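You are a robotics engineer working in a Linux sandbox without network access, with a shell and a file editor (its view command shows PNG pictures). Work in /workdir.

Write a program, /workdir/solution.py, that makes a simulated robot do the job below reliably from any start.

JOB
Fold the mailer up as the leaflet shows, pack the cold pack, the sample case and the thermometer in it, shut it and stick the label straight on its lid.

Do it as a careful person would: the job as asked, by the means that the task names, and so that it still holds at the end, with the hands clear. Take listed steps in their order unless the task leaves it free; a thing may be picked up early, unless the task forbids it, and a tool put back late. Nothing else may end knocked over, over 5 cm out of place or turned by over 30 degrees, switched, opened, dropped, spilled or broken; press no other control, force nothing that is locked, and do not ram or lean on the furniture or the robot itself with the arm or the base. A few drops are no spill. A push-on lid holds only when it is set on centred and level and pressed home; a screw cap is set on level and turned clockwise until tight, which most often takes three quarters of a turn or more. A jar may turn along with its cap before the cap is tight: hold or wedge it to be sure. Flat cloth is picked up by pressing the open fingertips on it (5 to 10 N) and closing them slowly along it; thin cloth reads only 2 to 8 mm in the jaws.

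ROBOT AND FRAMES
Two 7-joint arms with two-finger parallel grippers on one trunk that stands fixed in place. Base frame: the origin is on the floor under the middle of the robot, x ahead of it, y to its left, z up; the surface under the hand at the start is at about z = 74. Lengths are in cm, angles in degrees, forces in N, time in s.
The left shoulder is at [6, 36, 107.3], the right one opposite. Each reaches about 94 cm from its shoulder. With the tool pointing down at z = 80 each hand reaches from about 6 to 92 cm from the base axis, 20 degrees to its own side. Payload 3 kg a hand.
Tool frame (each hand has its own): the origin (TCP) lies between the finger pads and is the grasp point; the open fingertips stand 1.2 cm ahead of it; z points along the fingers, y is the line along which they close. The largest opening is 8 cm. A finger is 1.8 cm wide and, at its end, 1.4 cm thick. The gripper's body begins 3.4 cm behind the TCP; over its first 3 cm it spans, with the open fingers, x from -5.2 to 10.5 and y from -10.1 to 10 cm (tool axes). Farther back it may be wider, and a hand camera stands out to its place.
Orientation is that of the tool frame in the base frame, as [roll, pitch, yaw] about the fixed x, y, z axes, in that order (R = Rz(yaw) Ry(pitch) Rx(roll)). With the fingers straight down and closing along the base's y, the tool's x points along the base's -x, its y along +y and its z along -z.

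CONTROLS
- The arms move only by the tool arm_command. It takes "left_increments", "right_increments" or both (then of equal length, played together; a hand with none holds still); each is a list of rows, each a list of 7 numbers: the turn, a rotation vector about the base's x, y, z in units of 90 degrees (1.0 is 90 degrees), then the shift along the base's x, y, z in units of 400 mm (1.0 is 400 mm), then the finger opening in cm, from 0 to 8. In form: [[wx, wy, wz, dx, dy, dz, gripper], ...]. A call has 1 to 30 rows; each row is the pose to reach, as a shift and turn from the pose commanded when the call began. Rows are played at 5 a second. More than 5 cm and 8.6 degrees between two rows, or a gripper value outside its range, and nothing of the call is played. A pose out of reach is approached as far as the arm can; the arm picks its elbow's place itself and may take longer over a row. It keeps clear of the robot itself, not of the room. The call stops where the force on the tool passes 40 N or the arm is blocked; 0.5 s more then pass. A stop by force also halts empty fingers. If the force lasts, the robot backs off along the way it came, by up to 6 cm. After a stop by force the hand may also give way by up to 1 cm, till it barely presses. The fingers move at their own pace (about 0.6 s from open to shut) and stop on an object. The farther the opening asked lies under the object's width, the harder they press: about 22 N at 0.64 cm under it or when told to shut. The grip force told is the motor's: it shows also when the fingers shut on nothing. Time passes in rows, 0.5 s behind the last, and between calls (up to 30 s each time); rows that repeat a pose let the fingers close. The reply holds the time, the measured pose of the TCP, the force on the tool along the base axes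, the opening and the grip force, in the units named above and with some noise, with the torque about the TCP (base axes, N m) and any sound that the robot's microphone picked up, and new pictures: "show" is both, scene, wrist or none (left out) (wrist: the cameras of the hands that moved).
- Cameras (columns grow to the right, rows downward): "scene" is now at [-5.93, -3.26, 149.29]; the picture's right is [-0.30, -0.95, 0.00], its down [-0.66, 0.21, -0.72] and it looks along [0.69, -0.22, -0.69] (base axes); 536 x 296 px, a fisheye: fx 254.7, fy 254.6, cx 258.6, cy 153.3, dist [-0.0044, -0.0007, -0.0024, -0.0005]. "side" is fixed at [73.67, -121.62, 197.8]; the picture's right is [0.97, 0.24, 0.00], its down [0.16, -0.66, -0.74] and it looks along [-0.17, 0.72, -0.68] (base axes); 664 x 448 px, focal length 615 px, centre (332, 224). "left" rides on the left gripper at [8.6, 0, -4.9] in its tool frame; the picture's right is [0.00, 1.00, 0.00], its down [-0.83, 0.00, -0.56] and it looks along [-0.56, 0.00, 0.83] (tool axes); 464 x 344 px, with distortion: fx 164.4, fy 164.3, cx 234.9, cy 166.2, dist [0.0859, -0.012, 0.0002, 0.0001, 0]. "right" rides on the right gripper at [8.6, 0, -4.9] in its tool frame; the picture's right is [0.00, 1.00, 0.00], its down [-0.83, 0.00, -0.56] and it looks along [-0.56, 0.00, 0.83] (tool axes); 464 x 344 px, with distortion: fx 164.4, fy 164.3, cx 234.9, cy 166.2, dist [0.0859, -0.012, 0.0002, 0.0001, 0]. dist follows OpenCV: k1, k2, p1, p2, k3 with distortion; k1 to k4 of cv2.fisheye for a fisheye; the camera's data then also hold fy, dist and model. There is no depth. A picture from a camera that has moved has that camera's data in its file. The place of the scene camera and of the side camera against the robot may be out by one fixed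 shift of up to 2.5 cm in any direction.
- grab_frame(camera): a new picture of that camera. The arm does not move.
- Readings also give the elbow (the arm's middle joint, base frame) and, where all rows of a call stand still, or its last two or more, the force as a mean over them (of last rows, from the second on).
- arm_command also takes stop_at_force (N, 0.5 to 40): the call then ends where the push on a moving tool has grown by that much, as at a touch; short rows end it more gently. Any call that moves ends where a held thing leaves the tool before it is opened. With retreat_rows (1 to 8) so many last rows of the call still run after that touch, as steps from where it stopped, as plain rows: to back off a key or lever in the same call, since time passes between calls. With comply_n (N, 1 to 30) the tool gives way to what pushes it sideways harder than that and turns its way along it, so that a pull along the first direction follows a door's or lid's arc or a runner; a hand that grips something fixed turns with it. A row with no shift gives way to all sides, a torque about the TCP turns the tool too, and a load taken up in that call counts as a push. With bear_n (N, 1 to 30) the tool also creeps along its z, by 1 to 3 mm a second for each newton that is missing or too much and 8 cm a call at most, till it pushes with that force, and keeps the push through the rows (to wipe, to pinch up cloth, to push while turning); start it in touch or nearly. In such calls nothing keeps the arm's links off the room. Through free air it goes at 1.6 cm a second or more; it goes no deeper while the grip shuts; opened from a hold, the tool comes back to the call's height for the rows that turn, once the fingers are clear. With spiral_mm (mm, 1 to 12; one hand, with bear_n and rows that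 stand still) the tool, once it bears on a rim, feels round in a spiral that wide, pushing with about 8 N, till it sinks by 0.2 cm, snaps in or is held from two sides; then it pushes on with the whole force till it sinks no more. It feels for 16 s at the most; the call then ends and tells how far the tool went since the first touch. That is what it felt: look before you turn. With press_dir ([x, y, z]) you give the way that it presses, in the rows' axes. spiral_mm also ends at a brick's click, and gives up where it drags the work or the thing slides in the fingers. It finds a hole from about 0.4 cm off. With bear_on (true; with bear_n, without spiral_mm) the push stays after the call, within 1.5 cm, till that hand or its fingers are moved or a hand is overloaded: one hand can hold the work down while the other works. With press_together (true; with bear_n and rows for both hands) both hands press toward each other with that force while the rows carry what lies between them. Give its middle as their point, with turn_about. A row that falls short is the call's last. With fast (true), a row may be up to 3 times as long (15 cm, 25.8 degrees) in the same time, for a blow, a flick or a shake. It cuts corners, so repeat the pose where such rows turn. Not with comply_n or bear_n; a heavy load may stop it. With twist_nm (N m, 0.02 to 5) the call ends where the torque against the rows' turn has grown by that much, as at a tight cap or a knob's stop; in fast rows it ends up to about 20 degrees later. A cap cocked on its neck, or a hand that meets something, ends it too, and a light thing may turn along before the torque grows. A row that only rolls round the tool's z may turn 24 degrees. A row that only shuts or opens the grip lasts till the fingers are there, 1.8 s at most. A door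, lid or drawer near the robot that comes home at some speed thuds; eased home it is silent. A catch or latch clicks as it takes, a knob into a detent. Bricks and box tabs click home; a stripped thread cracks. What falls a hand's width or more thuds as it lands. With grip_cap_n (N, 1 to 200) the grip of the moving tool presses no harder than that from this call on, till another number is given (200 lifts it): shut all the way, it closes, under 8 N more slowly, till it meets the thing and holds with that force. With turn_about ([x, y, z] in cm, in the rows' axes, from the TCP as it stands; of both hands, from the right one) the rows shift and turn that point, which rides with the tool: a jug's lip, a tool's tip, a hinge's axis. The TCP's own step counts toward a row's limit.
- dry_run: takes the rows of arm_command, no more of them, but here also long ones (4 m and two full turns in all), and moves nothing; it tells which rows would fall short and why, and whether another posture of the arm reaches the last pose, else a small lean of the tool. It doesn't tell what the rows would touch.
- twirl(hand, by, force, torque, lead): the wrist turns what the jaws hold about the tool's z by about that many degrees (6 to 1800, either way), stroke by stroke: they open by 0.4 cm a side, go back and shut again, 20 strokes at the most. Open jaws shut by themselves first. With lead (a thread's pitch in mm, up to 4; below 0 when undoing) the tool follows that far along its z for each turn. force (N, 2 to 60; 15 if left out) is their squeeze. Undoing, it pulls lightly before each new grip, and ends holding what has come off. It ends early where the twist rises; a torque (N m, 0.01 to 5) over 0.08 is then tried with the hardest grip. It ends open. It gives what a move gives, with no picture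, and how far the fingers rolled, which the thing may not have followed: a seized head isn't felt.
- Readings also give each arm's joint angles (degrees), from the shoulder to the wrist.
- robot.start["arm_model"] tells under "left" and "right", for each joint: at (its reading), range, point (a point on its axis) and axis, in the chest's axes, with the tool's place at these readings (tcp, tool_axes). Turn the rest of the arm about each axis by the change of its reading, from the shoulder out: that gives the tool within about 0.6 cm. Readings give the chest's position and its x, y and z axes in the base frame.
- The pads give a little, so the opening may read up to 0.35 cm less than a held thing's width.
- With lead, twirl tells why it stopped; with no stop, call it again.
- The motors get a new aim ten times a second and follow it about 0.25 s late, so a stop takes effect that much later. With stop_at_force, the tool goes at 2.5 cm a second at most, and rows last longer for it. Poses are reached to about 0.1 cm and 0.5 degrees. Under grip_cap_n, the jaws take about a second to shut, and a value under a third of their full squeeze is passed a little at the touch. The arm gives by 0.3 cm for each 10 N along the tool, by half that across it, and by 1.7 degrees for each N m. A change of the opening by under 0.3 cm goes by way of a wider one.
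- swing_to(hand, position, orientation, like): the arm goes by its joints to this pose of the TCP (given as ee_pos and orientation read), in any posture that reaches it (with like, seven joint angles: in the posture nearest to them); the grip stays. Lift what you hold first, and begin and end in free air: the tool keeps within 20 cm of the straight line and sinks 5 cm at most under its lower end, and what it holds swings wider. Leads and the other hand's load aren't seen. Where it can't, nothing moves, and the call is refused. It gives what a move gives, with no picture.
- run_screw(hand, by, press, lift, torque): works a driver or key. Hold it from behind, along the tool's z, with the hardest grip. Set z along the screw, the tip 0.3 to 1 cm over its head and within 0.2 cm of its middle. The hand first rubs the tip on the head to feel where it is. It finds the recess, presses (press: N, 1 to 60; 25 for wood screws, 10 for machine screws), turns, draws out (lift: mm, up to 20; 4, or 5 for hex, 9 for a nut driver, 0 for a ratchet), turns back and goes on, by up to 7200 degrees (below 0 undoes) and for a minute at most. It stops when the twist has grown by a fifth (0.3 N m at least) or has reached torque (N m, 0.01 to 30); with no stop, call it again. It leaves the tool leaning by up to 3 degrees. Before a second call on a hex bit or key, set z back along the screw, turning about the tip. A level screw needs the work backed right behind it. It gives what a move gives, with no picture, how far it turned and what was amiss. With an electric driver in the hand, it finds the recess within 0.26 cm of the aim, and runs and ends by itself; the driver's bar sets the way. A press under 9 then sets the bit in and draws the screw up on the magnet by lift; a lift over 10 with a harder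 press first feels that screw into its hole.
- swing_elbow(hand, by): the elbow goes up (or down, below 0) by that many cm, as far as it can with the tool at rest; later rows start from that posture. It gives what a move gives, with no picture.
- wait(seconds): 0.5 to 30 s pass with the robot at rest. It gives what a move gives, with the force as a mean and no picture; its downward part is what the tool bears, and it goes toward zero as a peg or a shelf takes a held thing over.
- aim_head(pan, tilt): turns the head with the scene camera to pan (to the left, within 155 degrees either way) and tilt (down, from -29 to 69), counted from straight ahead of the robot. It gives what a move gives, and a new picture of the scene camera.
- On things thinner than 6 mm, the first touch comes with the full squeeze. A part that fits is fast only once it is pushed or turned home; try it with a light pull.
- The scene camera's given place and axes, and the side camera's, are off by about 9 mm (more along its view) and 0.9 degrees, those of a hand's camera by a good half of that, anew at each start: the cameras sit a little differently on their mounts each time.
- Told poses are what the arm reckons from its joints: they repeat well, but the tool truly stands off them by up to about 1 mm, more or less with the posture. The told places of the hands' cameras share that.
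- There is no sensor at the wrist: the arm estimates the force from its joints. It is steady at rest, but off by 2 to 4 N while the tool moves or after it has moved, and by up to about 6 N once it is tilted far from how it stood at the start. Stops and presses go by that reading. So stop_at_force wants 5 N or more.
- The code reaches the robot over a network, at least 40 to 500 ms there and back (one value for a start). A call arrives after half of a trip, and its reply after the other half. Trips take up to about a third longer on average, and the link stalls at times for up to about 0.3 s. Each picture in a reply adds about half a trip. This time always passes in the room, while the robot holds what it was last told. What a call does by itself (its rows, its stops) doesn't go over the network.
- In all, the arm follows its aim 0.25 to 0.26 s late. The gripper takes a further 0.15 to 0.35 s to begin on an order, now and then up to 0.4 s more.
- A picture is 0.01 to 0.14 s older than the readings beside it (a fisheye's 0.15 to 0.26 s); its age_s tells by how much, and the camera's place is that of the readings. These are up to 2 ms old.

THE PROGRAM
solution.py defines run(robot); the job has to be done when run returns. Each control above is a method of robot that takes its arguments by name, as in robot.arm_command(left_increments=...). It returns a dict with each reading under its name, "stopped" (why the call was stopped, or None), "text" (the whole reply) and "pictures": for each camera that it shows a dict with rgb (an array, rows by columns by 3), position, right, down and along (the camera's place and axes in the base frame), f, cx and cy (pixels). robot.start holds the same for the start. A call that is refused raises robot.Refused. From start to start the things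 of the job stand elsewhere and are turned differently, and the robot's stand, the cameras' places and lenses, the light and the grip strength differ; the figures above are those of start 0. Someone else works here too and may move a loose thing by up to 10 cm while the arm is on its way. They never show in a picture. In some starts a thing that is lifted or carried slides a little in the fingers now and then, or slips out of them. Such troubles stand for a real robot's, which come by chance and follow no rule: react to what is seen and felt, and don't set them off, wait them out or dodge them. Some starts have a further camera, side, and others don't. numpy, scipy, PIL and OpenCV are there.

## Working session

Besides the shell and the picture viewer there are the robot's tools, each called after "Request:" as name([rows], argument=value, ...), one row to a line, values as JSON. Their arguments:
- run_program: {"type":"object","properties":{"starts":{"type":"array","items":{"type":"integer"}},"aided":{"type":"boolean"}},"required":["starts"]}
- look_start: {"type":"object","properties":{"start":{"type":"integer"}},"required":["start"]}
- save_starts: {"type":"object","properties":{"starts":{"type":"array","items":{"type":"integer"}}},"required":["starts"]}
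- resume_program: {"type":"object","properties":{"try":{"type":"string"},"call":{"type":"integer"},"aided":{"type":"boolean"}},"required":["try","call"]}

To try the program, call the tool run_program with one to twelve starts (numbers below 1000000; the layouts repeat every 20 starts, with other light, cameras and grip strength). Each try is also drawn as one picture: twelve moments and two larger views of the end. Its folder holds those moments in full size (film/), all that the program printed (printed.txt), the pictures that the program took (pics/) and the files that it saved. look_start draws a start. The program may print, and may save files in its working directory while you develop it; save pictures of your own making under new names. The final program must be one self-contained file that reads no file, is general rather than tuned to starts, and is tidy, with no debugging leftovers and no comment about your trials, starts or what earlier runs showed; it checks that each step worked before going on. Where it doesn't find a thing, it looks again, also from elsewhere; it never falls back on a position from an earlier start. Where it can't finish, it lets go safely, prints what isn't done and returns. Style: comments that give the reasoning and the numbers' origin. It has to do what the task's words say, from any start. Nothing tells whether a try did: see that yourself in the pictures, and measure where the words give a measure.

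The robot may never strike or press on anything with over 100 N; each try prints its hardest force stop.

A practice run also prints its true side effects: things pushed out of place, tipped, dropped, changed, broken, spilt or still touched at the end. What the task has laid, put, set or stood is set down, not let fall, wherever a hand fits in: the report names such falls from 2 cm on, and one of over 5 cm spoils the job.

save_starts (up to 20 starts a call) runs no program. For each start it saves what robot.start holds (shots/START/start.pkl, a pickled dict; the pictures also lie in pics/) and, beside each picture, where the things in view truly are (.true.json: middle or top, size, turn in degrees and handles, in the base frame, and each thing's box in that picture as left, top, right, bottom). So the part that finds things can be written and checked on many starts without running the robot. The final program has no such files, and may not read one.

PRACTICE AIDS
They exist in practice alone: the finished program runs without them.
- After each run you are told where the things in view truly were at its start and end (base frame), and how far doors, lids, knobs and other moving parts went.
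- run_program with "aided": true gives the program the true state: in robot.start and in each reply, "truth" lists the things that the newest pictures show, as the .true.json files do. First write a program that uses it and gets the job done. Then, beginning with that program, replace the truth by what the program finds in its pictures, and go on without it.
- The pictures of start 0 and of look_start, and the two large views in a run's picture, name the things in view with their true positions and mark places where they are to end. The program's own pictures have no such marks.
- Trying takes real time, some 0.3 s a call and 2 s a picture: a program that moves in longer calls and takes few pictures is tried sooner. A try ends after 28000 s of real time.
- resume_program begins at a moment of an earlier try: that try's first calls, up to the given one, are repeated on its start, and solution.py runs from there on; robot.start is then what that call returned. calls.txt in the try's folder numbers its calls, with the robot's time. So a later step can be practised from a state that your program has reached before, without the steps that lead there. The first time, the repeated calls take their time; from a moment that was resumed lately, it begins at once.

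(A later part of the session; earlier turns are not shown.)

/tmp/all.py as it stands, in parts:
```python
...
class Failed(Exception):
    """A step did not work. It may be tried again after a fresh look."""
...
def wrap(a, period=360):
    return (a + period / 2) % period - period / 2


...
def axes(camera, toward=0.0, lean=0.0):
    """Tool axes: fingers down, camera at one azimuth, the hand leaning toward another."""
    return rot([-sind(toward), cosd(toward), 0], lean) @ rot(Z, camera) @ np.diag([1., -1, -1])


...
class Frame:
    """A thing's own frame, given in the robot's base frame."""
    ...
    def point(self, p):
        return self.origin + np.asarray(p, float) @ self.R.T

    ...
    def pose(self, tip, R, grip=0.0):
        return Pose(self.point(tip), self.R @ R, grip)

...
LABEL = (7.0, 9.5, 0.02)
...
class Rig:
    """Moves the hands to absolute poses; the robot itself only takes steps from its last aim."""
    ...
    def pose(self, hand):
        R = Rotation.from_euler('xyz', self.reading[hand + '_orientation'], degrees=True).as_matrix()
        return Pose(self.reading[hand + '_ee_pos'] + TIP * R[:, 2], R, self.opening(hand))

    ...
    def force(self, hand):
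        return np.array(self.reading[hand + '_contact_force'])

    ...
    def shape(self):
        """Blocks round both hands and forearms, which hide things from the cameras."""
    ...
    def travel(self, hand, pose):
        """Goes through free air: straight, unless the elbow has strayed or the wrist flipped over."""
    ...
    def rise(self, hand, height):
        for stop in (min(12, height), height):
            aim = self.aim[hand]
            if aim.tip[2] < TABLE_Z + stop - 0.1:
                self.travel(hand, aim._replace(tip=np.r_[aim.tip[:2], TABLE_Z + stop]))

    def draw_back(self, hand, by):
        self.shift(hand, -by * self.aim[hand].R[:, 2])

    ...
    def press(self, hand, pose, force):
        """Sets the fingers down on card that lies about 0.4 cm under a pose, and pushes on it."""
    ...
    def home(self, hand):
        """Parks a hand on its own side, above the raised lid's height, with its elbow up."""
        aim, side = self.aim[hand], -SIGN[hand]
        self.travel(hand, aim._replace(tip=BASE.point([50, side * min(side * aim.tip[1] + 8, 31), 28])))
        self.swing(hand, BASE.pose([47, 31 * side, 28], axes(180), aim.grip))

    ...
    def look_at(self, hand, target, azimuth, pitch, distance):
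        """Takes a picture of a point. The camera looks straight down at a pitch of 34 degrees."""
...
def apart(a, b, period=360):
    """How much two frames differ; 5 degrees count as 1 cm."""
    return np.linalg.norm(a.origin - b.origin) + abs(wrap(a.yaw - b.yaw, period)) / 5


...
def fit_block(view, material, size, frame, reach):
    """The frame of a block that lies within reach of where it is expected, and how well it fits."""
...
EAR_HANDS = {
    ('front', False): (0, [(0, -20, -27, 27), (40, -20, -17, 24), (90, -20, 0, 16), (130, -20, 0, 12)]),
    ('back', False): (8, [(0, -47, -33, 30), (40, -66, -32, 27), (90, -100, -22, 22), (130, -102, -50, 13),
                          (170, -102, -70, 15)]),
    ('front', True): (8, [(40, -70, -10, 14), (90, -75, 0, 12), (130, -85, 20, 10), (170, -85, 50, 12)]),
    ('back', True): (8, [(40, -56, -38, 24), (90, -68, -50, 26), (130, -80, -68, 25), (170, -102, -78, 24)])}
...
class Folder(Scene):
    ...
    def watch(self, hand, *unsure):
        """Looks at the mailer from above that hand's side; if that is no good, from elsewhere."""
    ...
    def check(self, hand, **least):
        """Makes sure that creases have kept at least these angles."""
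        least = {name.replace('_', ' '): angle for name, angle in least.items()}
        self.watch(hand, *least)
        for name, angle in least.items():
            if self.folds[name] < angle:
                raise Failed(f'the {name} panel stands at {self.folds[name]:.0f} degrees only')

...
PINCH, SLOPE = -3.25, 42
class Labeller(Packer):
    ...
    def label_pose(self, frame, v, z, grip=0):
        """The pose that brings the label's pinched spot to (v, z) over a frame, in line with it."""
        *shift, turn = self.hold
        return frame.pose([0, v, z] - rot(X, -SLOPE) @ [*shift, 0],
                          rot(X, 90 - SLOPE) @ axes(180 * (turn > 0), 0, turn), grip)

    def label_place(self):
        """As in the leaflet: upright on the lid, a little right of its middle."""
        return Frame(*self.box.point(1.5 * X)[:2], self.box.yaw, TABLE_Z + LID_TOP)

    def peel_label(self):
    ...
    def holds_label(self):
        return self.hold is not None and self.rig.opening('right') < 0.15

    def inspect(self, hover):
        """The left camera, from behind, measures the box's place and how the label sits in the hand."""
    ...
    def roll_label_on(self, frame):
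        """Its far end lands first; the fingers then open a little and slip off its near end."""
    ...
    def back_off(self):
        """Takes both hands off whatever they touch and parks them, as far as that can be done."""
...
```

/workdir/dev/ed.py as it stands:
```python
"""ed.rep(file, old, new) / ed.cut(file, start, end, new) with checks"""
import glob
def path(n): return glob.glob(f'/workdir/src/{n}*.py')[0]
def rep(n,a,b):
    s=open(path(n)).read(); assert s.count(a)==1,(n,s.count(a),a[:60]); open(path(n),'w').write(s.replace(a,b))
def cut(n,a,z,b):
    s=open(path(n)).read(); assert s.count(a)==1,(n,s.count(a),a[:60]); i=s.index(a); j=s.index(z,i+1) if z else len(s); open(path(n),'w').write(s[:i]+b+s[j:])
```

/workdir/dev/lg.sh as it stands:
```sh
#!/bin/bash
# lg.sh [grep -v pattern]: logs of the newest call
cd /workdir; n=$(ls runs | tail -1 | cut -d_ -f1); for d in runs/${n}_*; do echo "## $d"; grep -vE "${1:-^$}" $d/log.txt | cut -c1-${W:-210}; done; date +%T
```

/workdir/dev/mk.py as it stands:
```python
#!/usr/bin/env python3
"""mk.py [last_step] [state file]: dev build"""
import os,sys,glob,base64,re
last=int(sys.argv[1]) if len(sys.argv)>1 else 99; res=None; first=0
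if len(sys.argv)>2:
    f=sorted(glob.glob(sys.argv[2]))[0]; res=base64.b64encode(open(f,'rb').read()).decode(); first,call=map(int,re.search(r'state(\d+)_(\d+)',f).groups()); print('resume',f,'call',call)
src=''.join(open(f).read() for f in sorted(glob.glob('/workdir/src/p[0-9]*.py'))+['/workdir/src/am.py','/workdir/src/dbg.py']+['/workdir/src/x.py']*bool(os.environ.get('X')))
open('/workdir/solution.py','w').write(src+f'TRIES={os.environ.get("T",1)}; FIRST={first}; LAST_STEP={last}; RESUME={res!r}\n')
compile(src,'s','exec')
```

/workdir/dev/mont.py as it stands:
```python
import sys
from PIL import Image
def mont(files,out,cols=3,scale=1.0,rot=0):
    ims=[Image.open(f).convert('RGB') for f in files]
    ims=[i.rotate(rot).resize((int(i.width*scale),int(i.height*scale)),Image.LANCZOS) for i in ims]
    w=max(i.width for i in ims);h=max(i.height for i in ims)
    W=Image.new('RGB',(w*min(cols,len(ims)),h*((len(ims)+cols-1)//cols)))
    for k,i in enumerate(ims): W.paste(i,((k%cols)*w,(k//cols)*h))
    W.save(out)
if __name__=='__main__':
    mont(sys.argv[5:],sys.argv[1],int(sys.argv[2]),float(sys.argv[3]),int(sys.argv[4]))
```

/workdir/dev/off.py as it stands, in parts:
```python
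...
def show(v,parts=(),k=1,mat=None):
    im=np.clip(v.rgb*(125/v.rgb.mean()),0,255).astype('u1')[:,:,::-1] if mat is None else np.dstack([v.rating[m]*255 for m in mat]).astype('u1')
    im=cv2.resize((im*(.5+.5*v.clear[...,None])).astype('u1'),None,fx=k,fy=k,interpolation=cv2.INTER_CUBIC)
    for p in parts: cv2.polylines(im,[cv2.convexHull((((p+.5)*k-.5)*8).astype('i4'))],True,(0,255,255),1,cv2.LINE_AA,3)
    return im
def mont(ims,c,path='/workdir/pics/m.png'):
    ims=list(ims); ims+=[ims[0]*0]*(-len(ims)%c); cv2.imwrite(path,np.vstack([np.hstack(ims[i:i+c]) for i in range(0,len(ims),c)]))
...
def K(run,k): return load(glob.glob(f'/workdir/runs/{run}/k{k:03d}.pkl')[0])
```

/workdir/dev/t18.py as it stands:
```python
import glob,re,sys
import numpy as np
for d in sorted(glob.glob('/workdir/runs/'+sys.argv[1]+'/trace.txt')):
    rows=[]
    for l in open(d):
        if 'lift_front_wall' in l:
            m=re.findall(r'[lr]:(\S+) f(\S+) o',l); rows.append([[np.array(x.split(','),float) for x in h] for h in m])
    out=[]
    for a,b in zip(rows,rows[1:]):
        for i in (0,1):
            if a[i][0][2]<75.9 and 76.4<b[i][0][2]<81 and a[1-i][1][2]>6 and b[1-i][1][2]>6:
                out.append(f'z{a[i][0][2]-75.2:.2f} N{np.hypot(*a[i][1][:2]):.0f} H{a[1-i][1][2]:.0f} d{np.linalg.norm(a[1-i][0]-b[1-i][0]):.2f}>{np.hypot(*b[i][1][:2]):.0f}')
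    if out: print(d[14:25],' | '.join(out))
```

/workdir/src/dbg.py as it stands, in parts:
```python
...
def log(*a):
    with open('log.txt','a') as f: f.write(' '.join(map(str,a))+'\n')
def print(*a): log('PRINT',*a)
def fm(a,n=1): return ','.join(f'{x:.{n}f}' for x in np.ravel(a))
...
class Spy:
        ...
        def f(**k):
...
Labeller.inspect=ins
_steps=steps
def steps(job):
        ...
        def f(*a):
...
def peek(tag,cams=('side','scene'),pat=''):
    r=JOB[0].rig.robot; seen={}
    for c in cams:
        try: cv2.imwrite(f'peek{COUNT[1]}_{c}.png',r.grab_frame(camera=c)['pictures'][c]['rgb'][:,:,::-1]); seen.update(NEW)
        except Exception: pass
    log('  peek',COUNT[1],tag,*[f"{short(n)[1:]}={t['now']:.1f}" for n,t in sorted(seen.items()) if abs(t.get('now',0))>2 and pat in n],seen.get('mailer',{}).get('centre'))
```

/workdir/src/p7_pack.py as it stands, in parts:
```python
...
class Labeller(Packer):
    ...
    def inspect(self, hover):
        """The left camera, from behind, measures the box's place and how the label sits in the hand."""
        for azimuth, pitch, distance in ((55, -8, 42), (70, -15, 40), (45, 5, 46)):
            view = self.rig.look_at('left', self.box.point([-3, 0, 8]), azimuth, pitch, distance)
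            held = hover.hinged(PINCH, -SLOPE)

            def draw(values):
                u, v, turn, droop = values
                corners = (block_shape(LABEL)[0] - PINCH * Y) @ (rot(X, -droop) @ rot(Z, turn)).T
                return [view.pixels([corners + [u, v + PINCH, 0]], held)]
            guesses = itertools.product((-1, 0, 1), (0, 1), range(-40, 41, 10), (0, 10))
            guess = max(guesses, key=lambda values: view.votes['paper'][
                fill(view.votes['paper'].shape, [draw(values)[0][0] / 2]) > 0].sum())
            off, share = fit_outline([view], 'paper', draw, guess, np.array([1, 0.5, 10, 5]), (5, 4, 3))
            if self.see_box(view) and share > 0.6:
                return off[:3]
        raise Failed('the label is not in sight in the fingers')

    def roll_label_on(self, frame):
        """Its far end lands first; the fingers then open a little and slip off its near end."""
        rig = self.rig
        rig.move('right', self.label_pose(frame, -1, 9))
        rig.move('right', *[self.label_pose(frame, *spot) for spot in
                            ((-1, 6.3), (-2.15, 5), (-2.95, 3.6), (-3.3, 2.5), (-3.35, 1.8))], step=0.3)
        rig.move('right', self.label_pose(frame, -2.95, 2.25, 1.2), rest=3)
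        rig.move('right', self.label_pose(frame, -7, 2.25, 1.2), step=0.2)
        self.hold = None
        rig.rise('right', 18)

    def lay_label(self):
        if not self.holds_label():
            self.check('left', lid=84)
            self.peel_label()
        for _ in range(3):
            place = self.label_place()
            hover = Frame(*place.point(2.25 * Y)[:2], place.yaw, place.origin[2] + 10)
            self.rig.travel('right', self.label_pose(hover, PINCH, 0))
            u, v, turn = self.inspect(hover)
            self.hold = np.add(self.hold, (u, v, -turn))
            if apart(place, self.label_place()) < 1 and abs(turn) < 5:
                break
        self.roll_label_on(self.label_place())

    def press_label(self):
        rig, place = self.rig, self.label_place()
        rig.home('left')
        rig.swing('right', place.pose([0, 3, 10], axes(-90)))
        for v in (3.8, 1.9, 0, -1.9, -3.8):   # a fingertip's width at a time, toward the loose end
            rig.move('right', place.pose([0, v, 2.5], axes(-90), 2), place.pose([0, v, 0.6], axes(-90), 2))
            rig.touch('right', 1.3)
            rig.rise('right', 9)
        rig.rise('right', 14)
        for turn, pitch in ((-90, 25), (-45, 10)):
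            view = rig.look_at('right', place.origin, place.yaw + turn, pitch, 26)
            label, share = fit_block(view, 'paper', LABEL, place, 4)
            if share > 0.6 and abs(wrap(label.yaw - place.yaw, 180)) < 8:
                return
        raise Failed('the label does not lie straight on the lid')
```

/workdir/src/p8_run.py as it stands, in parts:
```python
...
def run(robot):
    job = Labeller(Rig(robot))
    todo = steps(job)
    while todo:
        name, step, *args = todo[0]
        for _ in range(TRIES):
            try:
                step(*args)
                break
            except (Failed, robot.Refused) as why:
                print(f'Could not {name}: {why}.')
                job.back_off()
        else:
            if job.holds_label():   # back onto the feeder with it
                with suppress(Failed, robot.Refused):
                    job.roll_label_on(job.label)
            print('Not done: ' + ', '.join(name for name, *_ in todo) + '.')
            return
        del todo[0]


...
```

Request:
resume_program(try="066_start24", call=457, aided=true)

```text
start 24: the program ran to its end; ended at 942 s after 58 calls; force stops 0; side effects: none; picture: runs/069_start24/film.png
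truly, at the start (base frame, cm): mailer middle [38.1, -4.2, 74.1], turned -112.0 degrees; cold pack middle [60.7, 26.3, 74.9], turned -154.0 degrees; mailer inside top [38.5, -4.4, 74.3], turned -112.0 degrees; sample case middle [42.6, 44.2, 75.0], turned 91.0 degrees; thermometer middle [42.0, 27.4, 74.8], turned 145.0 degrees; label middle [57.4, -38.0, 81.5], turned -80.0 degrees; mailer tuck flap middle [64.0, -14.9, 74.1], turned to -0.0 degrees (shut 90.0, open 0.0); mailer right lid wing middle [51.4, -22.2, 74.1], turned to 0.0 degrees (shut 90.0, open 0.0); mailer lid middle [55.6, -11.4, 74.1], turned to -0.0 degrees (shut 90.0, open 0.0); label feeder middle [60.9, -37.4, 77.7], turned -80.0 degrees; mailer left inner wall middle [45.9, 14.7, 74.1], turned to 0.0 degrees (shut 90.0, open 0.0); mailer back wall middle [47.0, -7.9, 74.1], turned to -0.0 degrees (shut 90.0, open 0.0); mailer right back ear middle [42.0, -19.7, 74.1], turned to 0.0 degrees (shut 90.0, open 0.0); mailer left lid wing middle [60.1, -0.8, 74.1], turned to 0.0 degrees (shut 90.0, open 0.0); mailer left wall top middle [44.6, 11.5, 74.1], turned to 0.0 degrees (shut 90.0, open 0.0); mailer left outer wall middle [43.2, 8.3, 74.1], turned to 0.0 degrees (shut 90.0, open 0.0)
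truly, at the end (base frame, cm): thermometer middle [38.9, 32.9, 74.8], turned 144.0 degrees; label middle [57.7, -37.9, 81.5], turned -80.0 degrees; label feeder middle [60.9, -37.4, 77.7], turned -80.0 degrees; mailer left wall top middle [47.0, 10.9, 80.5], turned to 80.1 degrees (shut 90.0, open 0.0); mailer right wall top middle [46.9, -9.1, 80.5], turned to 79.4 degrees (shut 90.0, open 0.0); mailer left outer wall middle [47.0, 11.2, 77.3], turned to 89.6 degrees (shut 90.0, open 0.0); mailer left lid wing middle [47.1, 10.1, 78.0], turned to 89.0 degrees (shut 90.0, open 0.0); mailer left inner wall middle [47.0, 10.5, 77.5], turned to 99.2 degrees (shut 90.0, open 0.0); mailer left front ear middle [43.1, 10.9, 77.5], turned to 89.6 degrees (shut 90.0, open 0.0); mailer right outer wall middle [46.9, -9.5, 77.3], turned to 89.6 degrees (shut 90.0, open 0.0); mailer right inner wall middle [46.9, -8.7, 77.5], turned to 99.8 degrees (shut 90.0, open 0.0); mailer right lid wing middle [47.1, -8.3, 78.0], turned to 89.5 degrees (shut 90.0, open 0.0); mailer lid middle [47.2, 0.9, 80.4], turned to 91.5 degrees (shut 90.0, open 0.0); mailer tuck flap middle [40.9, 0.9, 77.5], turned to 87.4 degrees (shut 90.0, open 0.0); mailer back wall middle [53.4, 0.9, 77.3], turned to 88.9 degrees (shut 90.0, open 0.0); mailer front wall middle [40.2, 0.9, 77.3], turned to 84.0 degrees (shut 90.0, open 0.0)
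truly, parts that move: mailer tuck flap turns from 90 (shut) to 0 (open) degrees: -0 at the start, -0 to 87.4 on the way, 87.4 at the end; mailer right lid wing turns from 90 (shut) to 0 (open) degrees: 0 at the start, 0 to 89.5 on the way, 89.5 at the end; mailer lid turns from 90 (shut) to 0 (open) degrees: -0 at the start, -0 to 91.5 on the way, 91.5 at the end; mailer left inner wall turns from 90 (shut) to 0 (open) degrees: 0 at the start, 0 to 99.2 on the way, 99.2 at the end; mailer back wall turns from 90 (shut) to 0 (open) degrees: -0 at the start, -0 to 88.9 on the way, 88.9 at the end; mailer right back ear turns from 90 (shut) to 0 (open) degrees: 0 at the start, 0 to 0 on the way, 0 at the end; mailer left lid wing turns from 90 (shut) to 0 (open) degrees: 0 at the start, 0 to 89 on the way, 89 at the end; mailer left wall top turns from 90 (shut) to 0 (open) degrees: 0 at the start, 0 to 80.1 on the way, 80.1 at the end
```

```bash
cd /workdir; dev/lg.sh | head -20;  cd dev; cat > v.py <<'E'
from off import *
mont([show(K('069*',k)) for k in (76,77,78)],3)
E
python v.py
```

```text
## runs/069_start24
== 18 lay the label on call 457 t=858
  k74l 1.00 47,1,-90 err 0.1,0.1,-0.1 L=98/92 T=89/87 LFE=83/90 LO=92/90 LT=76/80 LI=99/99 LW=91/89 RFE=90/90 RO=90/90 RT=81/79 RI=98/100 RW=91/90
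  k75 paper 0.96 57,-38,-79 err 0.0,0.1,0.5
  k76l 0.89 47.1,1.1,-90.1 F=85/84 B=89/89
  k77l 0.90 46.8,1.0,-91.5
  k78l 0.96 46.4,1.1,-91.5
FAIL Failed('the label is not in sight in the fingers') lay_label:1615 ins:1769 inspect:1594
  truth BW=89 FW=84 LFE=90 LIW=99 LLW=89 LOW=90 LWT=80 L=92 RFE=90 RIW=100 RLW=90 ROW=90 RWT=79 TF=87 [46.9, 0.9, 74.1] -90.0
PRINT Could not lay the label on: the label is not in sight in the fingers.
  peek 488 f0,1,1 [46.9, 0.9, 74.1]
[59.2, -37.7, 87.4] -80.0
  peek 491 f0,0,-1 [46.9, 0.9, 74.1]
[59.4, -37.7, 84.8] -80.0
  peek 494 f0,-0,2 [46.9, 0.9, 74.1]
[58.8, -37.8, 84.2] -80.0
  peek 497 f1,0,0 [46.9, 0.9, 74.1]
[58.3, -37.9, 83.5] -80.0
  peek 500 f1,2,2 [46.9, 0.9, 74.1]
[58.0, -37.9, 83.0] -80.0
```

View /workdir/pics/m.png

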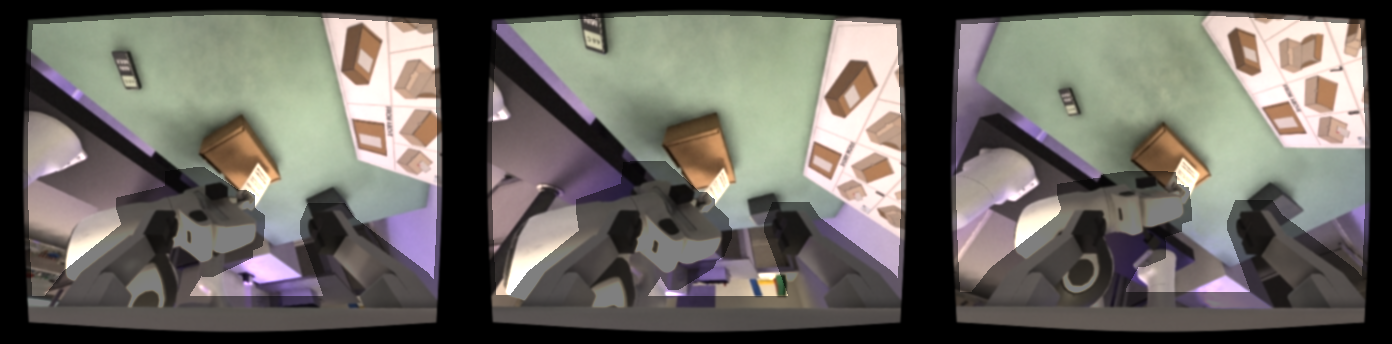

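```bash
cd /workdir/dev; cat > e.py <<'E'
from ed import *
rep('p7',"((55, -8, 42), (70, -15, 40), (45, 5, 46))","((15, 0, 36), (25, -10, 38), (5, 10, 38))")
rep('p7',"self.box.point([-3, 0, 8]), azimuth","hover.point(-3 * Z), azimuth")
rep('dbg',"_steps=steps","""_fo=fit_outline
def fit_outline(v,m,*a):
    r=_fo(v,m,*a)
    if len(r[0])==4: log('  fit',fm(r[0]),round(r[1],2))
    return r
_steps=steps""")
E
python e.py; cd ..; X=1 T=1 dev/mk.py 18 'runs/066_start24/state18_*'
```

```text
resume runs/066_start24/state18_457.pkl call 457
```

Request:
resume_program(try="066_start24", call=457, aided=true)

```text
start 24: the program ran to its end; ended at 919 s after 44 calls; force stops 0; side effects: none; picture: runs/070_start24/film.png
truly, at the start (base frame, cm): mailer middle [38.1, -4.2, 74.1], turned -112.0 degrees; cold pack middle [60.7, 26.3, 74.9], turned -154.0 degrees; mailer inside top [38.5, -4.4, 74.3], turned -112.0 degrees; sample case middle [42.6, 44.2, 75.0], turned 91.0 degrees; thermometer middle [42.0, 27.4, 74.8], turned 145.0 degrees; label middle [57.4, -38.0, 81.5], turned -80.0 degrees; mailer tuck flap middle [64.0, -14.9, 74.1], turned to -0.0 degrees (shut 90.0, open 0.0); mailer right lid wing middle [51.4, -22.2, 74.1], turned to 0.0 degrees (shut 90.0, open 0.0); mailer lid middle [55.6, -11.4, 74.1], turned to -0.0 degrees (shut 90.0, open 0.0); label feeder middle [60.9, -37.4, 77.7], turned -80.0 degrees; mailer left inner wall middle [45.9, 14.7, 74.1], turned to 0.0 degrees (shut 90.0, open 0.0); mailer back wall middle [47.0, -7.9, 74.1], turned to -0.0 degrees (shut 90.0, open 0.0); mailer right back ear middle [42.0, -19.7, 74.1], turned to 0.0 degrees (shut 90.0, open 0.0); mailer left lid wing middle [60.1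, -0.8, 74.1], turned to 0.0 degrees (shut 90.0, open 0.0); mailer left wall top middle [44.6, 11.5, 74.1], turned to 0.0 degrees (shut 90.0, open 0.0); mailer left outer wall middle [43.2, 8.3, 74.1], turned to 0.0 degrees (shut 90.0, open 0.0)
truly, at the end (base frame, cm): thermometer middle [38.9, 32.9, 74.8], turned 144.0 degrees; label middle [46.6, -0.7, 80.6], turned -90.0 degrees; mailer lid middle [47.2, 0.9, 80.4], turned to 91.4 degrees (shut 90.0, open 0.0); mailer tuck flap middle [40.9, 0.9, 77.6], turned to 87.5 degrees (shut 90.0, open 0.0); mailer front wall middle [40.2, 0.9, 77.3], turned to 83.9 degrees (shut 90.0, open 0.0); mailer right wall top middle [46.9, -9.1, 80.5], turned to 79.4 degrees (shut 90.0, open 0.0); mailer left wall top middle [47.0, 10.9, 80.5], turned to 80.1 degrees (shut 90.0, open 0.0); mailer right front ear middle [43.0, -9.1, 77.5], turned to 89.5 degrees (shut 90.0, open 0.0); mailer right lid wing middle [47.1, -8.3, 78.1], turned to 89.5 degrees (shut 90.0, open 0.0); mailer left front ear middle [43.1, 10.9, 77.5], turned to 89.6 degrees (shut 90.0, open 0.0); mailer right inner wall middle [46.9, -8.8, 77.5], turned to 99.8 degrees (shut 90.0, open 0.0); mailer right outer wall middle [46.9, -9.5, 77.3], turned to 89.6 degrees (shut 90.0, open 0.0); mailer left inner wall middle [47.0, 10.5, 77.5], turned to 99.2 degrees (shut 90.0, open 0.0); mailer left outer wall middle [47.0, 11.2, 77.3], turned to 89.6 degrees (shut 90.0, open 0.0); mailer back wall middle [53.4, 0.9, 77.3], turned to 88.9 degrees (shut 90.0, open 0.0); mailer leaflet middle [84.6, 0.0, 87.3], turned -90.0 degrees
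truly, parts that move: mailer tuck flap turns from 90 (shut) to 0 (open) degrees: -0 at the start, -0 to 87.5 on the way, 87.5 at the end; mailer right lid wing turns from 90 (shut) to 0 (open) degrees: 0 at the start, 0 to 89.5 on the way, 89.5 at the end; mailer lid turns from 90 (shut) to 0 (open) degrees: -0 at the start, -0 to 91.5 on the way, 91.4 at the end; mailer left inner wall turns from 90 (shut) to 0 (open) degrees: 0 at the start, 0 to 99.2 on the way, 99.2 at the end; mailer back wall turns from 90 (shut) to 0 (open) degrees: -0 at the start, -0 to 88.9 on the way, 88.9 at the end; mailer right back ear turns from 90 (shut) to 0 (open) degrees: 0 at the start, 0 to 0 on the way, 0 at the end; mailer left lid wing turns from 90 (shut) to 0 (open) degrees: 0 at the start, 0 to 89 on the way, 89 at the end; mailer left wall top turns from 90 (shut) to 0 (open) degrees: 0 at the start, 0 to 80.1 on the way, 80.1 at the end
```

```bash
cd /workdir; dev/lg.sh | paste -s -d' ' | cut -c1-1800; cd dev; cat > v.py <<'E'
from off import *
fs=sorted(glob.glob('/workdir/runs/070*/peek*_left.png'))
mont([cv2.resize(cv2.imread(f)[90:240,150:320],None,fx=2,fy=2) for f in fs],4)
E
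python v.py
```

```text
## runs/070_start24 == 18 lay the label on call 457 t=858   k74l 1.00 47,1,-90 err 0.1,0.1,-0.1 L=98/92 T=89/87 LFE=83/90 LO=92/90 LT=76/80 LI=99/99 LW=91/89 RFE=90/90 RO=90/90 RT=81/79 RI=98/100 RW=91/90   k75 paper 0.96 57,-38,-79 err 0.0,0.1,0.6   fit 0.1,1.2,-0.1,7.3 1.0   k76l 0.97 47.2,0.8,-89.9 F=84/84 B=88/89   inspect 0.1,1.2,-0.1 [48.8, -0.6, 87.3] -90.0 hold 0.0,0.0,-45.0   peek 474 f0,0,0 None [48.2, -0.6, 87.2] -90.0   peek 477 f-1,0,0 None [48.2, -0.6, 84.5] -90.0   peek 480 f0,2,2 None [47.5, -0.6, 83.6] -90.0   peek 483 f2,0,0 None [47.1, -0.6, 82.9] -90.0   peek 486 f1,1,2 None [46.9, -0.6, 82.4] -90.0   peek 489 f-1,0,2 None [47.0, -0.6, 82.0] -90.0   peek 492 f-1,2,2 None [47.0, -0.7, 82.0] -90.0   peek 495 f-2,1,0 None [46.6, -0.7, 80.6] -90.0   peek 498 f0,1,-0 None [46.6, -0.7, 80.6] -90.0   peek 501 f0,-1,1 None [46.6, -0.7, 80.6] -90.0 20:39:06
```

View /workdir/pics/m.png

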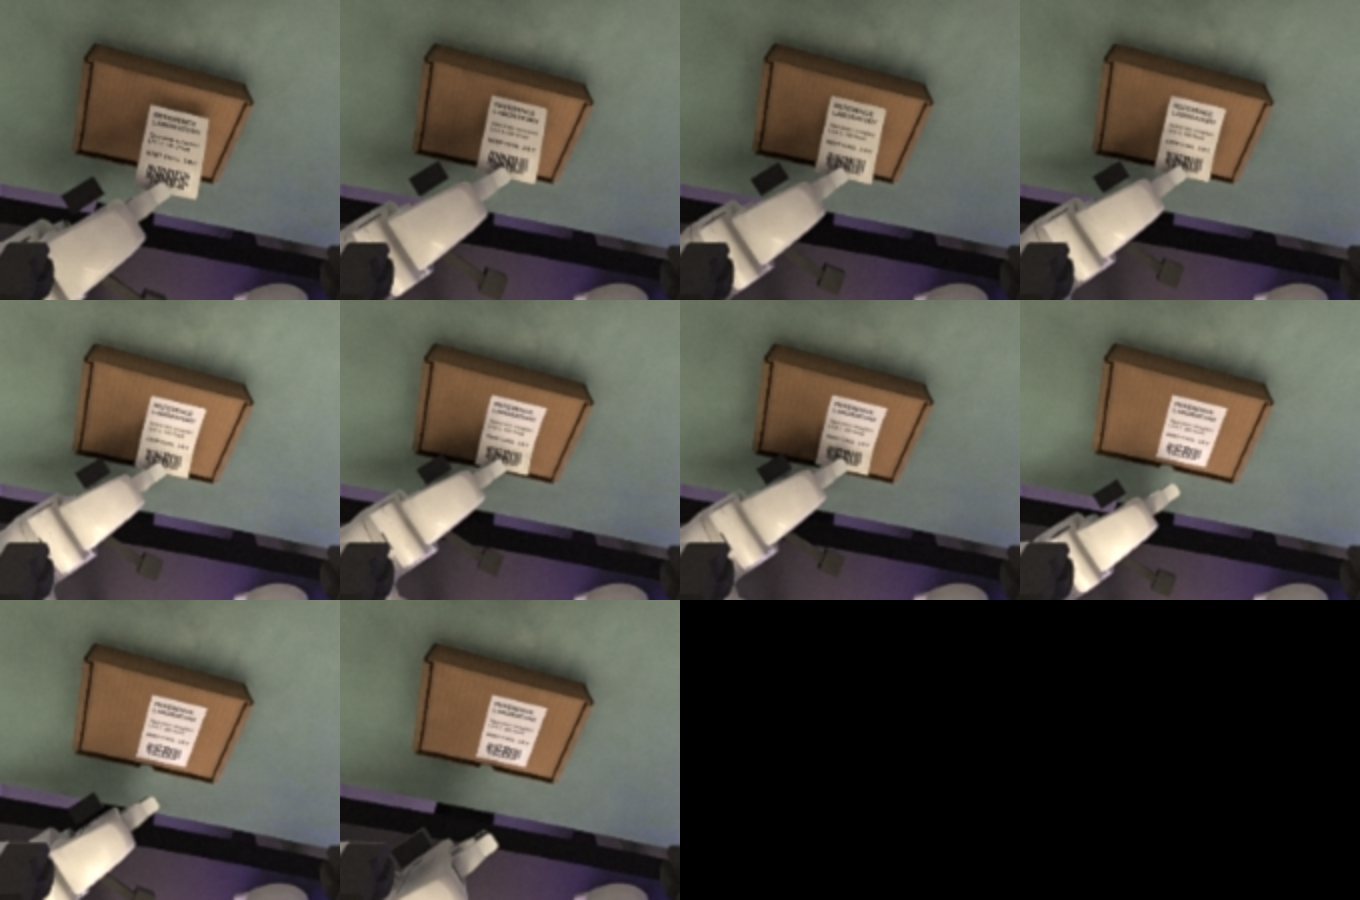

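```bash
cd /workdir; ls runs/068*/film; grep -nE "^ *(47[2-9]|48[0-9]|49[0-6])" runs/068*/calls.txt | cut -c1-110 | head -14; cat > src/x.py <<'E'
_t=Rig.touch
def touch(s,hand,*a,**k):
    peek('before',('right','side'),'zz'); log(NEW.get('label',{}).get('centre'),NEW.get('label',{}).get('yaw'))
    r=_t(s,hand,*a,**k); peek(f'f{fm(s.force(hand),0)} {r}',('side','right'),'zz'); log(NEW.get('label',{}).get('centre'),NEW.get('label',{}).get('yaw'))
    return r
Rig.touch=touch
E
X=1 T=1 dev/mk.py 20 'runs/066_start24/state18_*'; cd dev; python mont.py /workdir/pics/m.png 2 1 0 $(ls ../runs/068*/film/* | tail -4)
```

```text
00_0s.png
01_35s.png
02_74s.png
03_111s.png
04_160s.png
05_227s.png
06_354s.png
07_489s.png
08_638s.png
09_750s.png
10_878s.png
11_959s.png
472:472 895.0 s arm_command
473:473 901.5 s arm_command
474:474 903.0 s arm_command
475:475 907.9 s arm_command
476:476 908.8 s arm_command
477:477 909.9 s arm_command
478:478 911.4 s arm_command
479:479 915.3 s swing_to
480:480 918.0 s swing_to
481:481 919.3 s arm_command
482:482 922.5 s arm_command
483:483 923.5 s arm_command
484:484 924.6 s arm_command
485:485 927.8 s arm_command
resume runs/066_start24/state18_457.pkl call 457
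```

View /workdir/pics/m.png

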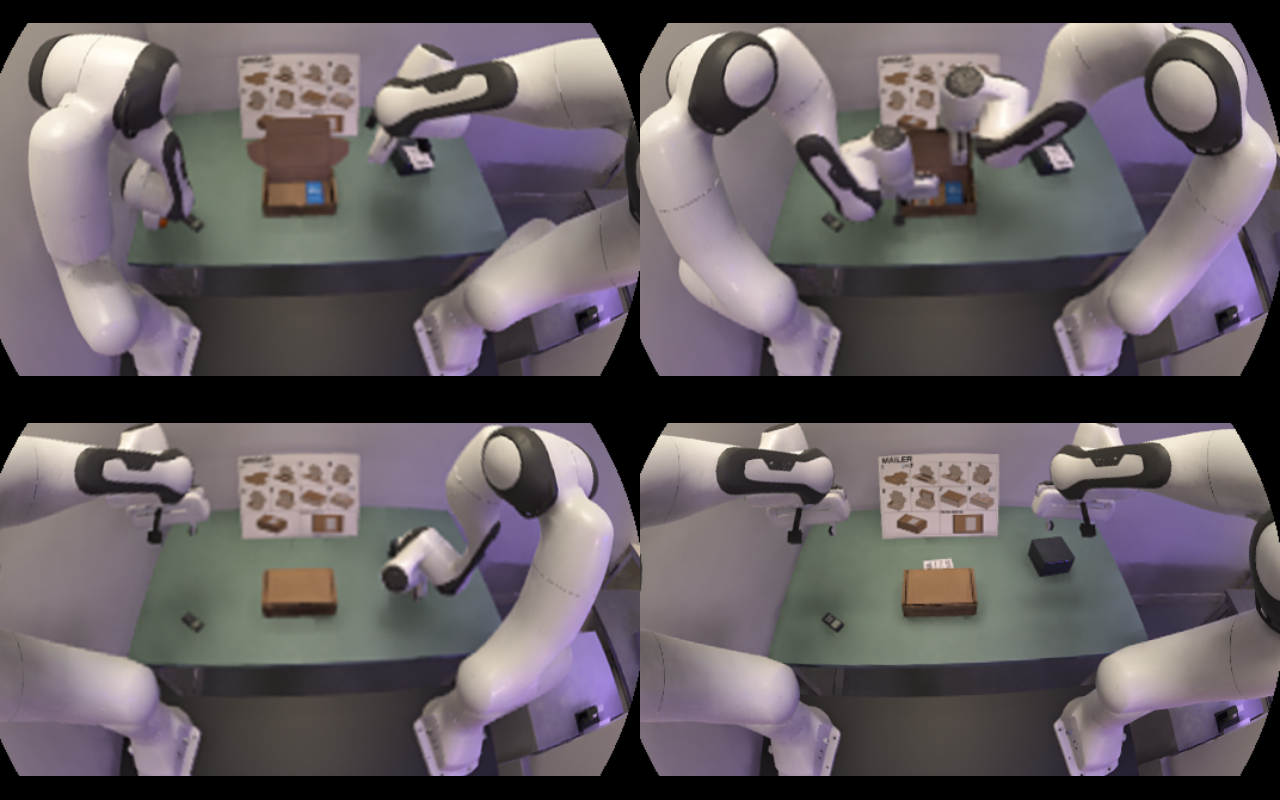

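```bash
cd /workdir/dev; cat > e.py <<'E'
from ed import *
cut('p7',"    def roll_label_on",None,'''    def roll_label_on(self, frame):
        """The far end lands first, and the label bends as the fingers come down."""
        self.rig.move('right', self.label_pose(frame, -0.8, 9))
        self.rig.move('right', *[self.label_pose(frame, *spot) for spot in
                                 ((-0.8, 6.3), (-1.95, 5), (-2.75, 3.6), (-3.1, 2.5), (-3.15, 1.8))], step=0.3)

    def leave_label(self, frame):
        self.rig.move('right', self.label_pose(frame, -2.75, 2.25, 1.2), rest=3)
        self.rig.move('right', self.label_pose(frame, -8, 2.25, 1.2), step=0.25)
        self.hold = None

    def lay_label(self):
        rig = self.rig
        if not self.holds_label():
            self.watch('left')
            self.peel_label()
        for _ in range(3):
            place = self.label_place()
            hover = Frame(*place.point(2.25 * Y)[:2], place.yaw, place.origin[2] + 10)
            rig.travel('right', self.label_pose(hover, PINCH, 0))
            u, v, turn = self.inspect(hover)
            self.hold = np.add(self.hold, (u, v, -turn))
            if apart(place, self.label_place()) < 1 and abs(turn) < 5:
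                break
        place = self.label_place()
        self.roll_label_on(place)
        # The glue clings to the lower finger too, so the other hand pins the far end down first.
        rig.press('left', place.pose([0, 3.1, 1.2], axes(90, 90, 35), 1.5), 5)
        self.leave_label(place)
        rig.draw_back('right', 6)
        rig.draw_back('left', 16)

    def press_label(self):
        rig = self.rig
        rig.rise('right', 16)
        rig.home('right')
        for v in (None, 3.8, 1.9, 0, -1.9, -3.8):   # a fingertip's width at a time, toward the loose end
            if v is None:
                label = self.see_stuck_label()
                rig.travel('left', label.pose([0, 3.8, 6], axes(-90), 2))
                continue
            rig.move('left', label.pose([0, v, 2.5], axes(-90), 2), label.pose([0, v, 0.6], axes(-90), 2))
            rig.touch('left', 1.5, 6)
            rig.rise('left', 9)
        self.see_stuck_label()

    def see_stuck_label(self):
        self.rig.rise('left', 18)
        self.check('left', lid=82)
        place = self.label_place()
        for turn, pitch in ((-90, 25), (-135, 10)):
            view = self.rig.look_at('left', place.origin, place.yaw + turn, pitch, 26)
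            label, share = fit_block(view, 'paper', LABEL, place, 2)
            if share > 0.6 and abs(wrap(label.yaw - place.yaw, 180)) < 8 and apart(label, place, 180) < 4:
                return Frame(*label.origin[:2], place.yaw, place.origin[2])
        raise Failed('the label does not lie straight on the lid')
''')
rep('p7','''        for v in (None, 3.8, 1.9, 0, -1.9, -3.8):   # a fingertip's width at a time, toward the loose end
            if v is None:
                label = self.see_stuck_label()
                rig.travel('left', label.pose([0, 3.8, 6], axes(-90), 2))
                continue
''','''        label = self.see_stuck_label()
        rig.travel('left', label.pose([0, 3.8, 6], axes(-90), 2))
        for v in (3.8, 1.9, 0, -1.9, -3.8):   # a fingertip's width at a time, toward the loose end
''')
rep('p8',"                    job.roll_label_on(job.label)\n","                    job.roll_label_on(job.label)\n                    job.leave_label(job.label)\n                job.back_off()\n")
E
python e.py && cd .. && cat > src/x.py <<'E'
def pk(s,h):
    peek(f'f{fm(s.force("left"),0)} {fm(s.force("right"),0)} z{s.pose("left").tip[2]:.2f}',('left','side'),'zz'); log(NEW.get('label',{}).get('centre'),NEW.get('label',{}).get('yaw'))
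_t=Rig.touch
def touch(s,hand,*a,**k):
    r=_t(s,hand,*a,**k); pk(s,hand); return r
Rig.touch=touch
_m=Rig.move
def move(s,hand,*a,**k):
    _m(s,hand,*a,**k)
    if any(f.name in('leave_label','draw_back') for f in traceback.extract_stack()): pk(s,hand)
Rig.move=move
E
X=1 T=1 dev/mk.py 20 'runs/066_start24/state18_*'
```

```text
resume runs/066_start24/state18_457.pkl call 457
```

Request:
resume_program(try="066_start24", call=457, aided=true)

```text
start 24: the program ran to its end; ended at 982 s after 79 calls; force stops 0; side effects: none; picture: runs/071_start24/film.png
truly, at the start (base frame, cm): mailer middle [38.1, -4.2, 74.1], turned -112.0 degrees; cold pack middle [60.7, 26.3, 74.9], turned -154.0 degrees; mailer inside top [38.5, -4.4, 74.3], turned -112.0 degrees; sample case middle [42.6, 44.2, 75.0], turned 91.0 degrees; thermometer middle [42.0, 27.4, 74.8], turned 145.0 degrees; label middle [57.4, -38.0, 81.5], turned -80.0 degrees; mailer tuck flap middle [64.0, -14.9, 74.1], turned to -0.0 degrees (shut 90.0, open 0.0); mailer right lid wing middle [51.4, -22.2, 74.1], turned to 0.0 degrees (shut 90.0, open 0.0); mailer lid middle [55.6, -11.4, 74.1], turned to -0.0 degrees (shut 90.0, open 0.0); label feeder middle [60.9, -37.4, 77.7], turned -80.0 degrees; mailer left inner wall middle [45.9, 14.7, 74.1], turned to 0.0 degrees (shut 90.0, open 0.0); mailer back wall middle [47.0, -7.9, 74.1], turned to -0.0 degrees (shut 90.0, open 0.0); mailer right back ear middle [42.0, -19.7, 74.1], turned to 0.0 degrees (shut 90.0, open 0.0); mailer left lid wing middle [60.1, -0.8, 74.1], turned to 0.0 degrees (shut 90.0, open 0.0); mailer left wall top middle [44.6, 11.5, 74.1], turned to 0.0 degrees (shut 90.0, open 0.0); mailer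 left outer wall middle [43.2, 8.3, 74.1], turned to 0.0 degrees (shut 90.0, open 0.0)
truly, at the end (base frame, cm): mailer middle [47.1, 0.9, 74.1], turned -90.0 degrees; thermometer middle [38.9, 32.9, 74.8], turned 144.0 degrees; label middle [46.7, -0.7, 80.4], turned -89.0 degrees; label feeder middle [60.9, -37.4, 77.7], turned -80.0 degrees; mailer left wall top middle [47.1, 10.9, 80.5], turned to 80.1 degrees (shut 90.0, open 0.0); mailer right wall top middle [47.1, -9.1, 80.5], turned to 79.5 degrees (shut 90.0, open 0.0); mailer left outer wall middle [47.1, 11.2, 77.3], turned to 89.6 degrees (shut 90.0, open 0.0); mailer left front ear middle [43.3, 10.9, 77.5], turned to 89.6 degrees (shut 90.0, open 0.0); mailer left inner wall middle [47.1, 10.5, 77.5], turned to 99.2 degrees (shut 90.0, open 0.0); mailer right outer wall middle [47.1, -9.5, 77.3], turned to 89.6 degrees (shut 90.0, open 0.0); mailer right front ear middle [43.2, -9.1, 77.5], turned to 89.6 degrees (shut 90.0, open 0.0); mailer right lid wing middle [47.3, -8.3, 77.9], turned to 89.5 degrees (shut 90.0, open 0.0); mailer right inner wall middle [47.1, -8.8, 77.5], turned to 99.8 degrees (shut 90.0, open 0.0); mailer lid middle [47.4, 0.9, 80.2], turned to 93.2 degrees (shut 90.0, open 0.0); mailer tuck flap middle [41.1, 0.9, 77.2], turned to 86.0 degrees (shut 90.0, open 0.0); mailer back wall middle [53.6, 0.9, 77.3], turned to 88.9 degrees (shut 90.0, open 0.0)
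truly, parts that move: mailer tuck flap turns from 90 (shut) to 0 (open) degrees: -0 at the start, -0 to 87.4 on the way, 86 at the end; mailer right lid wing turns from 90 (shut) to 0 (open) degrees: 0 at the start, 0 to 89.5 on the way, 89.5 at the end; mailer lid turns from 90 (shut) to 0 (open) degrees: -0 at the start, -0 to 93.2 on the way, 93.2 at the end; mailer left inner wall turns from 90 (shut) to 0 (open) degrees: 0 at the start, 0 to 99.2 on the way, 99.2 at the end; mailer back wall turns from 90 (shut) to 0 (open) degrees: -0 at the start, -0 to 88.9 on the way, 88.9 at the end; mailer right back ear turns from 90 (shut) to 0 (open) degrees: 0 at the start, 0 to 0 on the way, 0 at the end; mailer left lid wing turns from 90 (shut) to 0 (open) degrees: 0 at the start, 0 to 89.1 on the way, 89.1 at the end; mailer left wall top turns from 90 (shut) to 0 (open) degrees: 0 at the start, 0 to 80.1 on the way, 80.1 at the end
```

```bash
cd /workdir; dev/lg.sh | paste -s -d' ' | cut -c1-2400; cd dev; cat > v.py <<'E'
from off import *
fs=sorted(glob.glob('/workdir/runs/071*/peek*_side.png'))[:5]
mont([cv2.resize(cv2.imread(f)[120:310,220:440],None,fx=1.6,fy=1.6) for f in fs]+[cv2.resize(cv2.imread(f.replace('side','left'))[110:300,120:340],None,fx=1.6,fy=1.6) for f in fs[2:]],4)
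E
python v.py
```

```text
## runs/071_start24 == 18 lay the label on call 457 t=858   k74l 1.00 47,1,-90 err 0.1,0.1,-0.1 L=87/92 T=89/87 LFE=83/90 LO=92/90 LT=76/80 LI=99/99 LW=91/89 RFE=90/90 RO=90/90 RT=81/79 RI=98/100 RW=91/90   k75 paper 0.96 57,-38,-79 err 0.0,0.1,0.6   fit 0.1,1.1,-0.5,7.6 1.0   k76l 0.96 47.2,0.7,-90.0 F=84/84 B=87/89   inspect 0.1,1.1,-0.5 [48.7, -0.7, 87.4] -90.0 hold 0.0,0.0,-45.0   peek 477 f-2,3,0 1,2,0 z81.21 [47.1, 0.9, 74.1] [47.1, -0.7, 82.0] -90.0   peek 483 f-1,2,4 1,3,1 z81.13 [47.1, 0.9, 74.1] [47.2, -0.7, 82.0] -89.0   peek 486 f-1,1,3 -1,1,2 z81.13 [47.1, 0.9, 74.1] [46.7, -0.7, 80.4] -89.0   peek 489 f-1,1,3 0,1,2 z81.13 [47.1, 0.9, 74.1] [46.7, -0.7, 80.4] -89.0   peek 492 f-1,1,-0 1,1,2 z94.17 None [46.7, -0.7, 80.4] -89.0 == 19 press the label on call 492 t=920   k77l 1.00 47.2,0.9,-90.2 L=87/93   k78 paper 1.00 47,-1,-89 err 0.1,-0.0,-0.2   peek 505 f-1,0,1 -2,-1,1 z80.65 None [46.7, -0.7, 80.4] -89.0   peek 510 f-1,1,1 -2,-1,1 z80.53 [47.1, 0.9, 74.1] [46.7, -0.7, 80.4] -89.0   peek 515 f-1,2,0 -1,-2,0 z80.47 None [46.7, -0.7, 80.4] -89.0   peek 520 f-1,3,1 -2,-0,0 z80.42 None [46.7, -0.7, 80.4] -89.0   peek 525 f-1,1,1 -0,-2,0 z80.34 None [46.7, -0.7, 80.4] -89.0   k79l 1.00 47.3,0.8,-89.9 L=88/93   k80 paper 1.00 47,-1,-89 err 0.1,-0.0,-0.3 == 20 take the hands away call 532 t=976 20:58:35[ WARN:0@0.256] global loadsave.cpp:275 findDecoder imread_('/workdir/runs/071_start24/peek485_left.png'): can't open/read file: check file path/integrity
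Traceback (most recent call last):
  File "/workdir/dev/v.py", line 3, in <module>
    mont([cv2.resize(cv2.imread(f)[120:310,220:440],None,fx=1.6,fy=1.6) for f in fs]+[cv2.resize(cv2.imread(f.replace('side','left'))[110:300,120:340],None,fx=1.6,fy=1.6) for f in fs[2:]],4)
                                                                                                 ~~~~~~~~~~~~~~~~~~~~~~~~~~~~~~~~~~~~^^^^^^^^^^^^^^^^^
TypeError: 'NoneType' object is not subscriptable
```

View /workdir/pics/m.png

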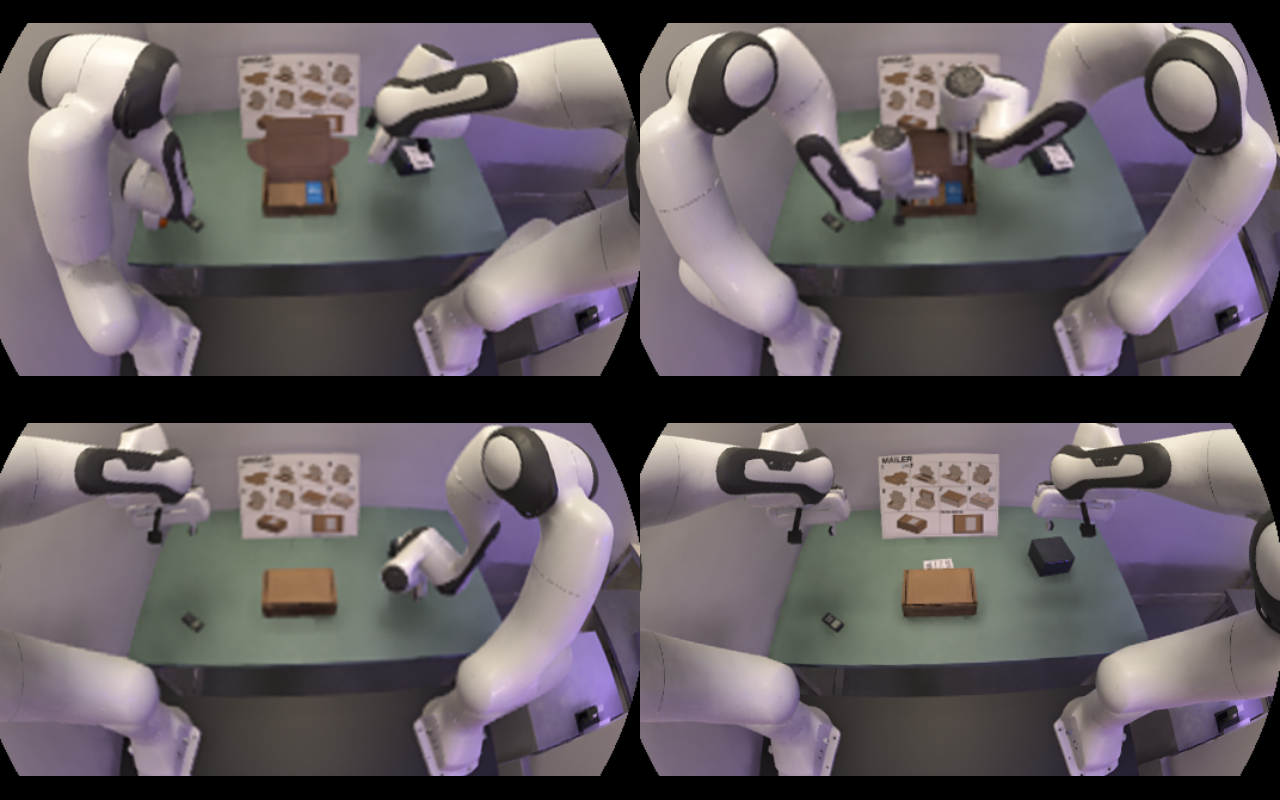

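```bash
cd /workdir
python - <<'E'
import cv2
im=cv2.imread('runs/071_start24/film.png'); print(im.shape); cv2.imwrite('pics/m.png',im[int(im.shape[0]*.58):])
E
T=3 dev/mk.py
```

```text
(1000, 1280, 3)
```

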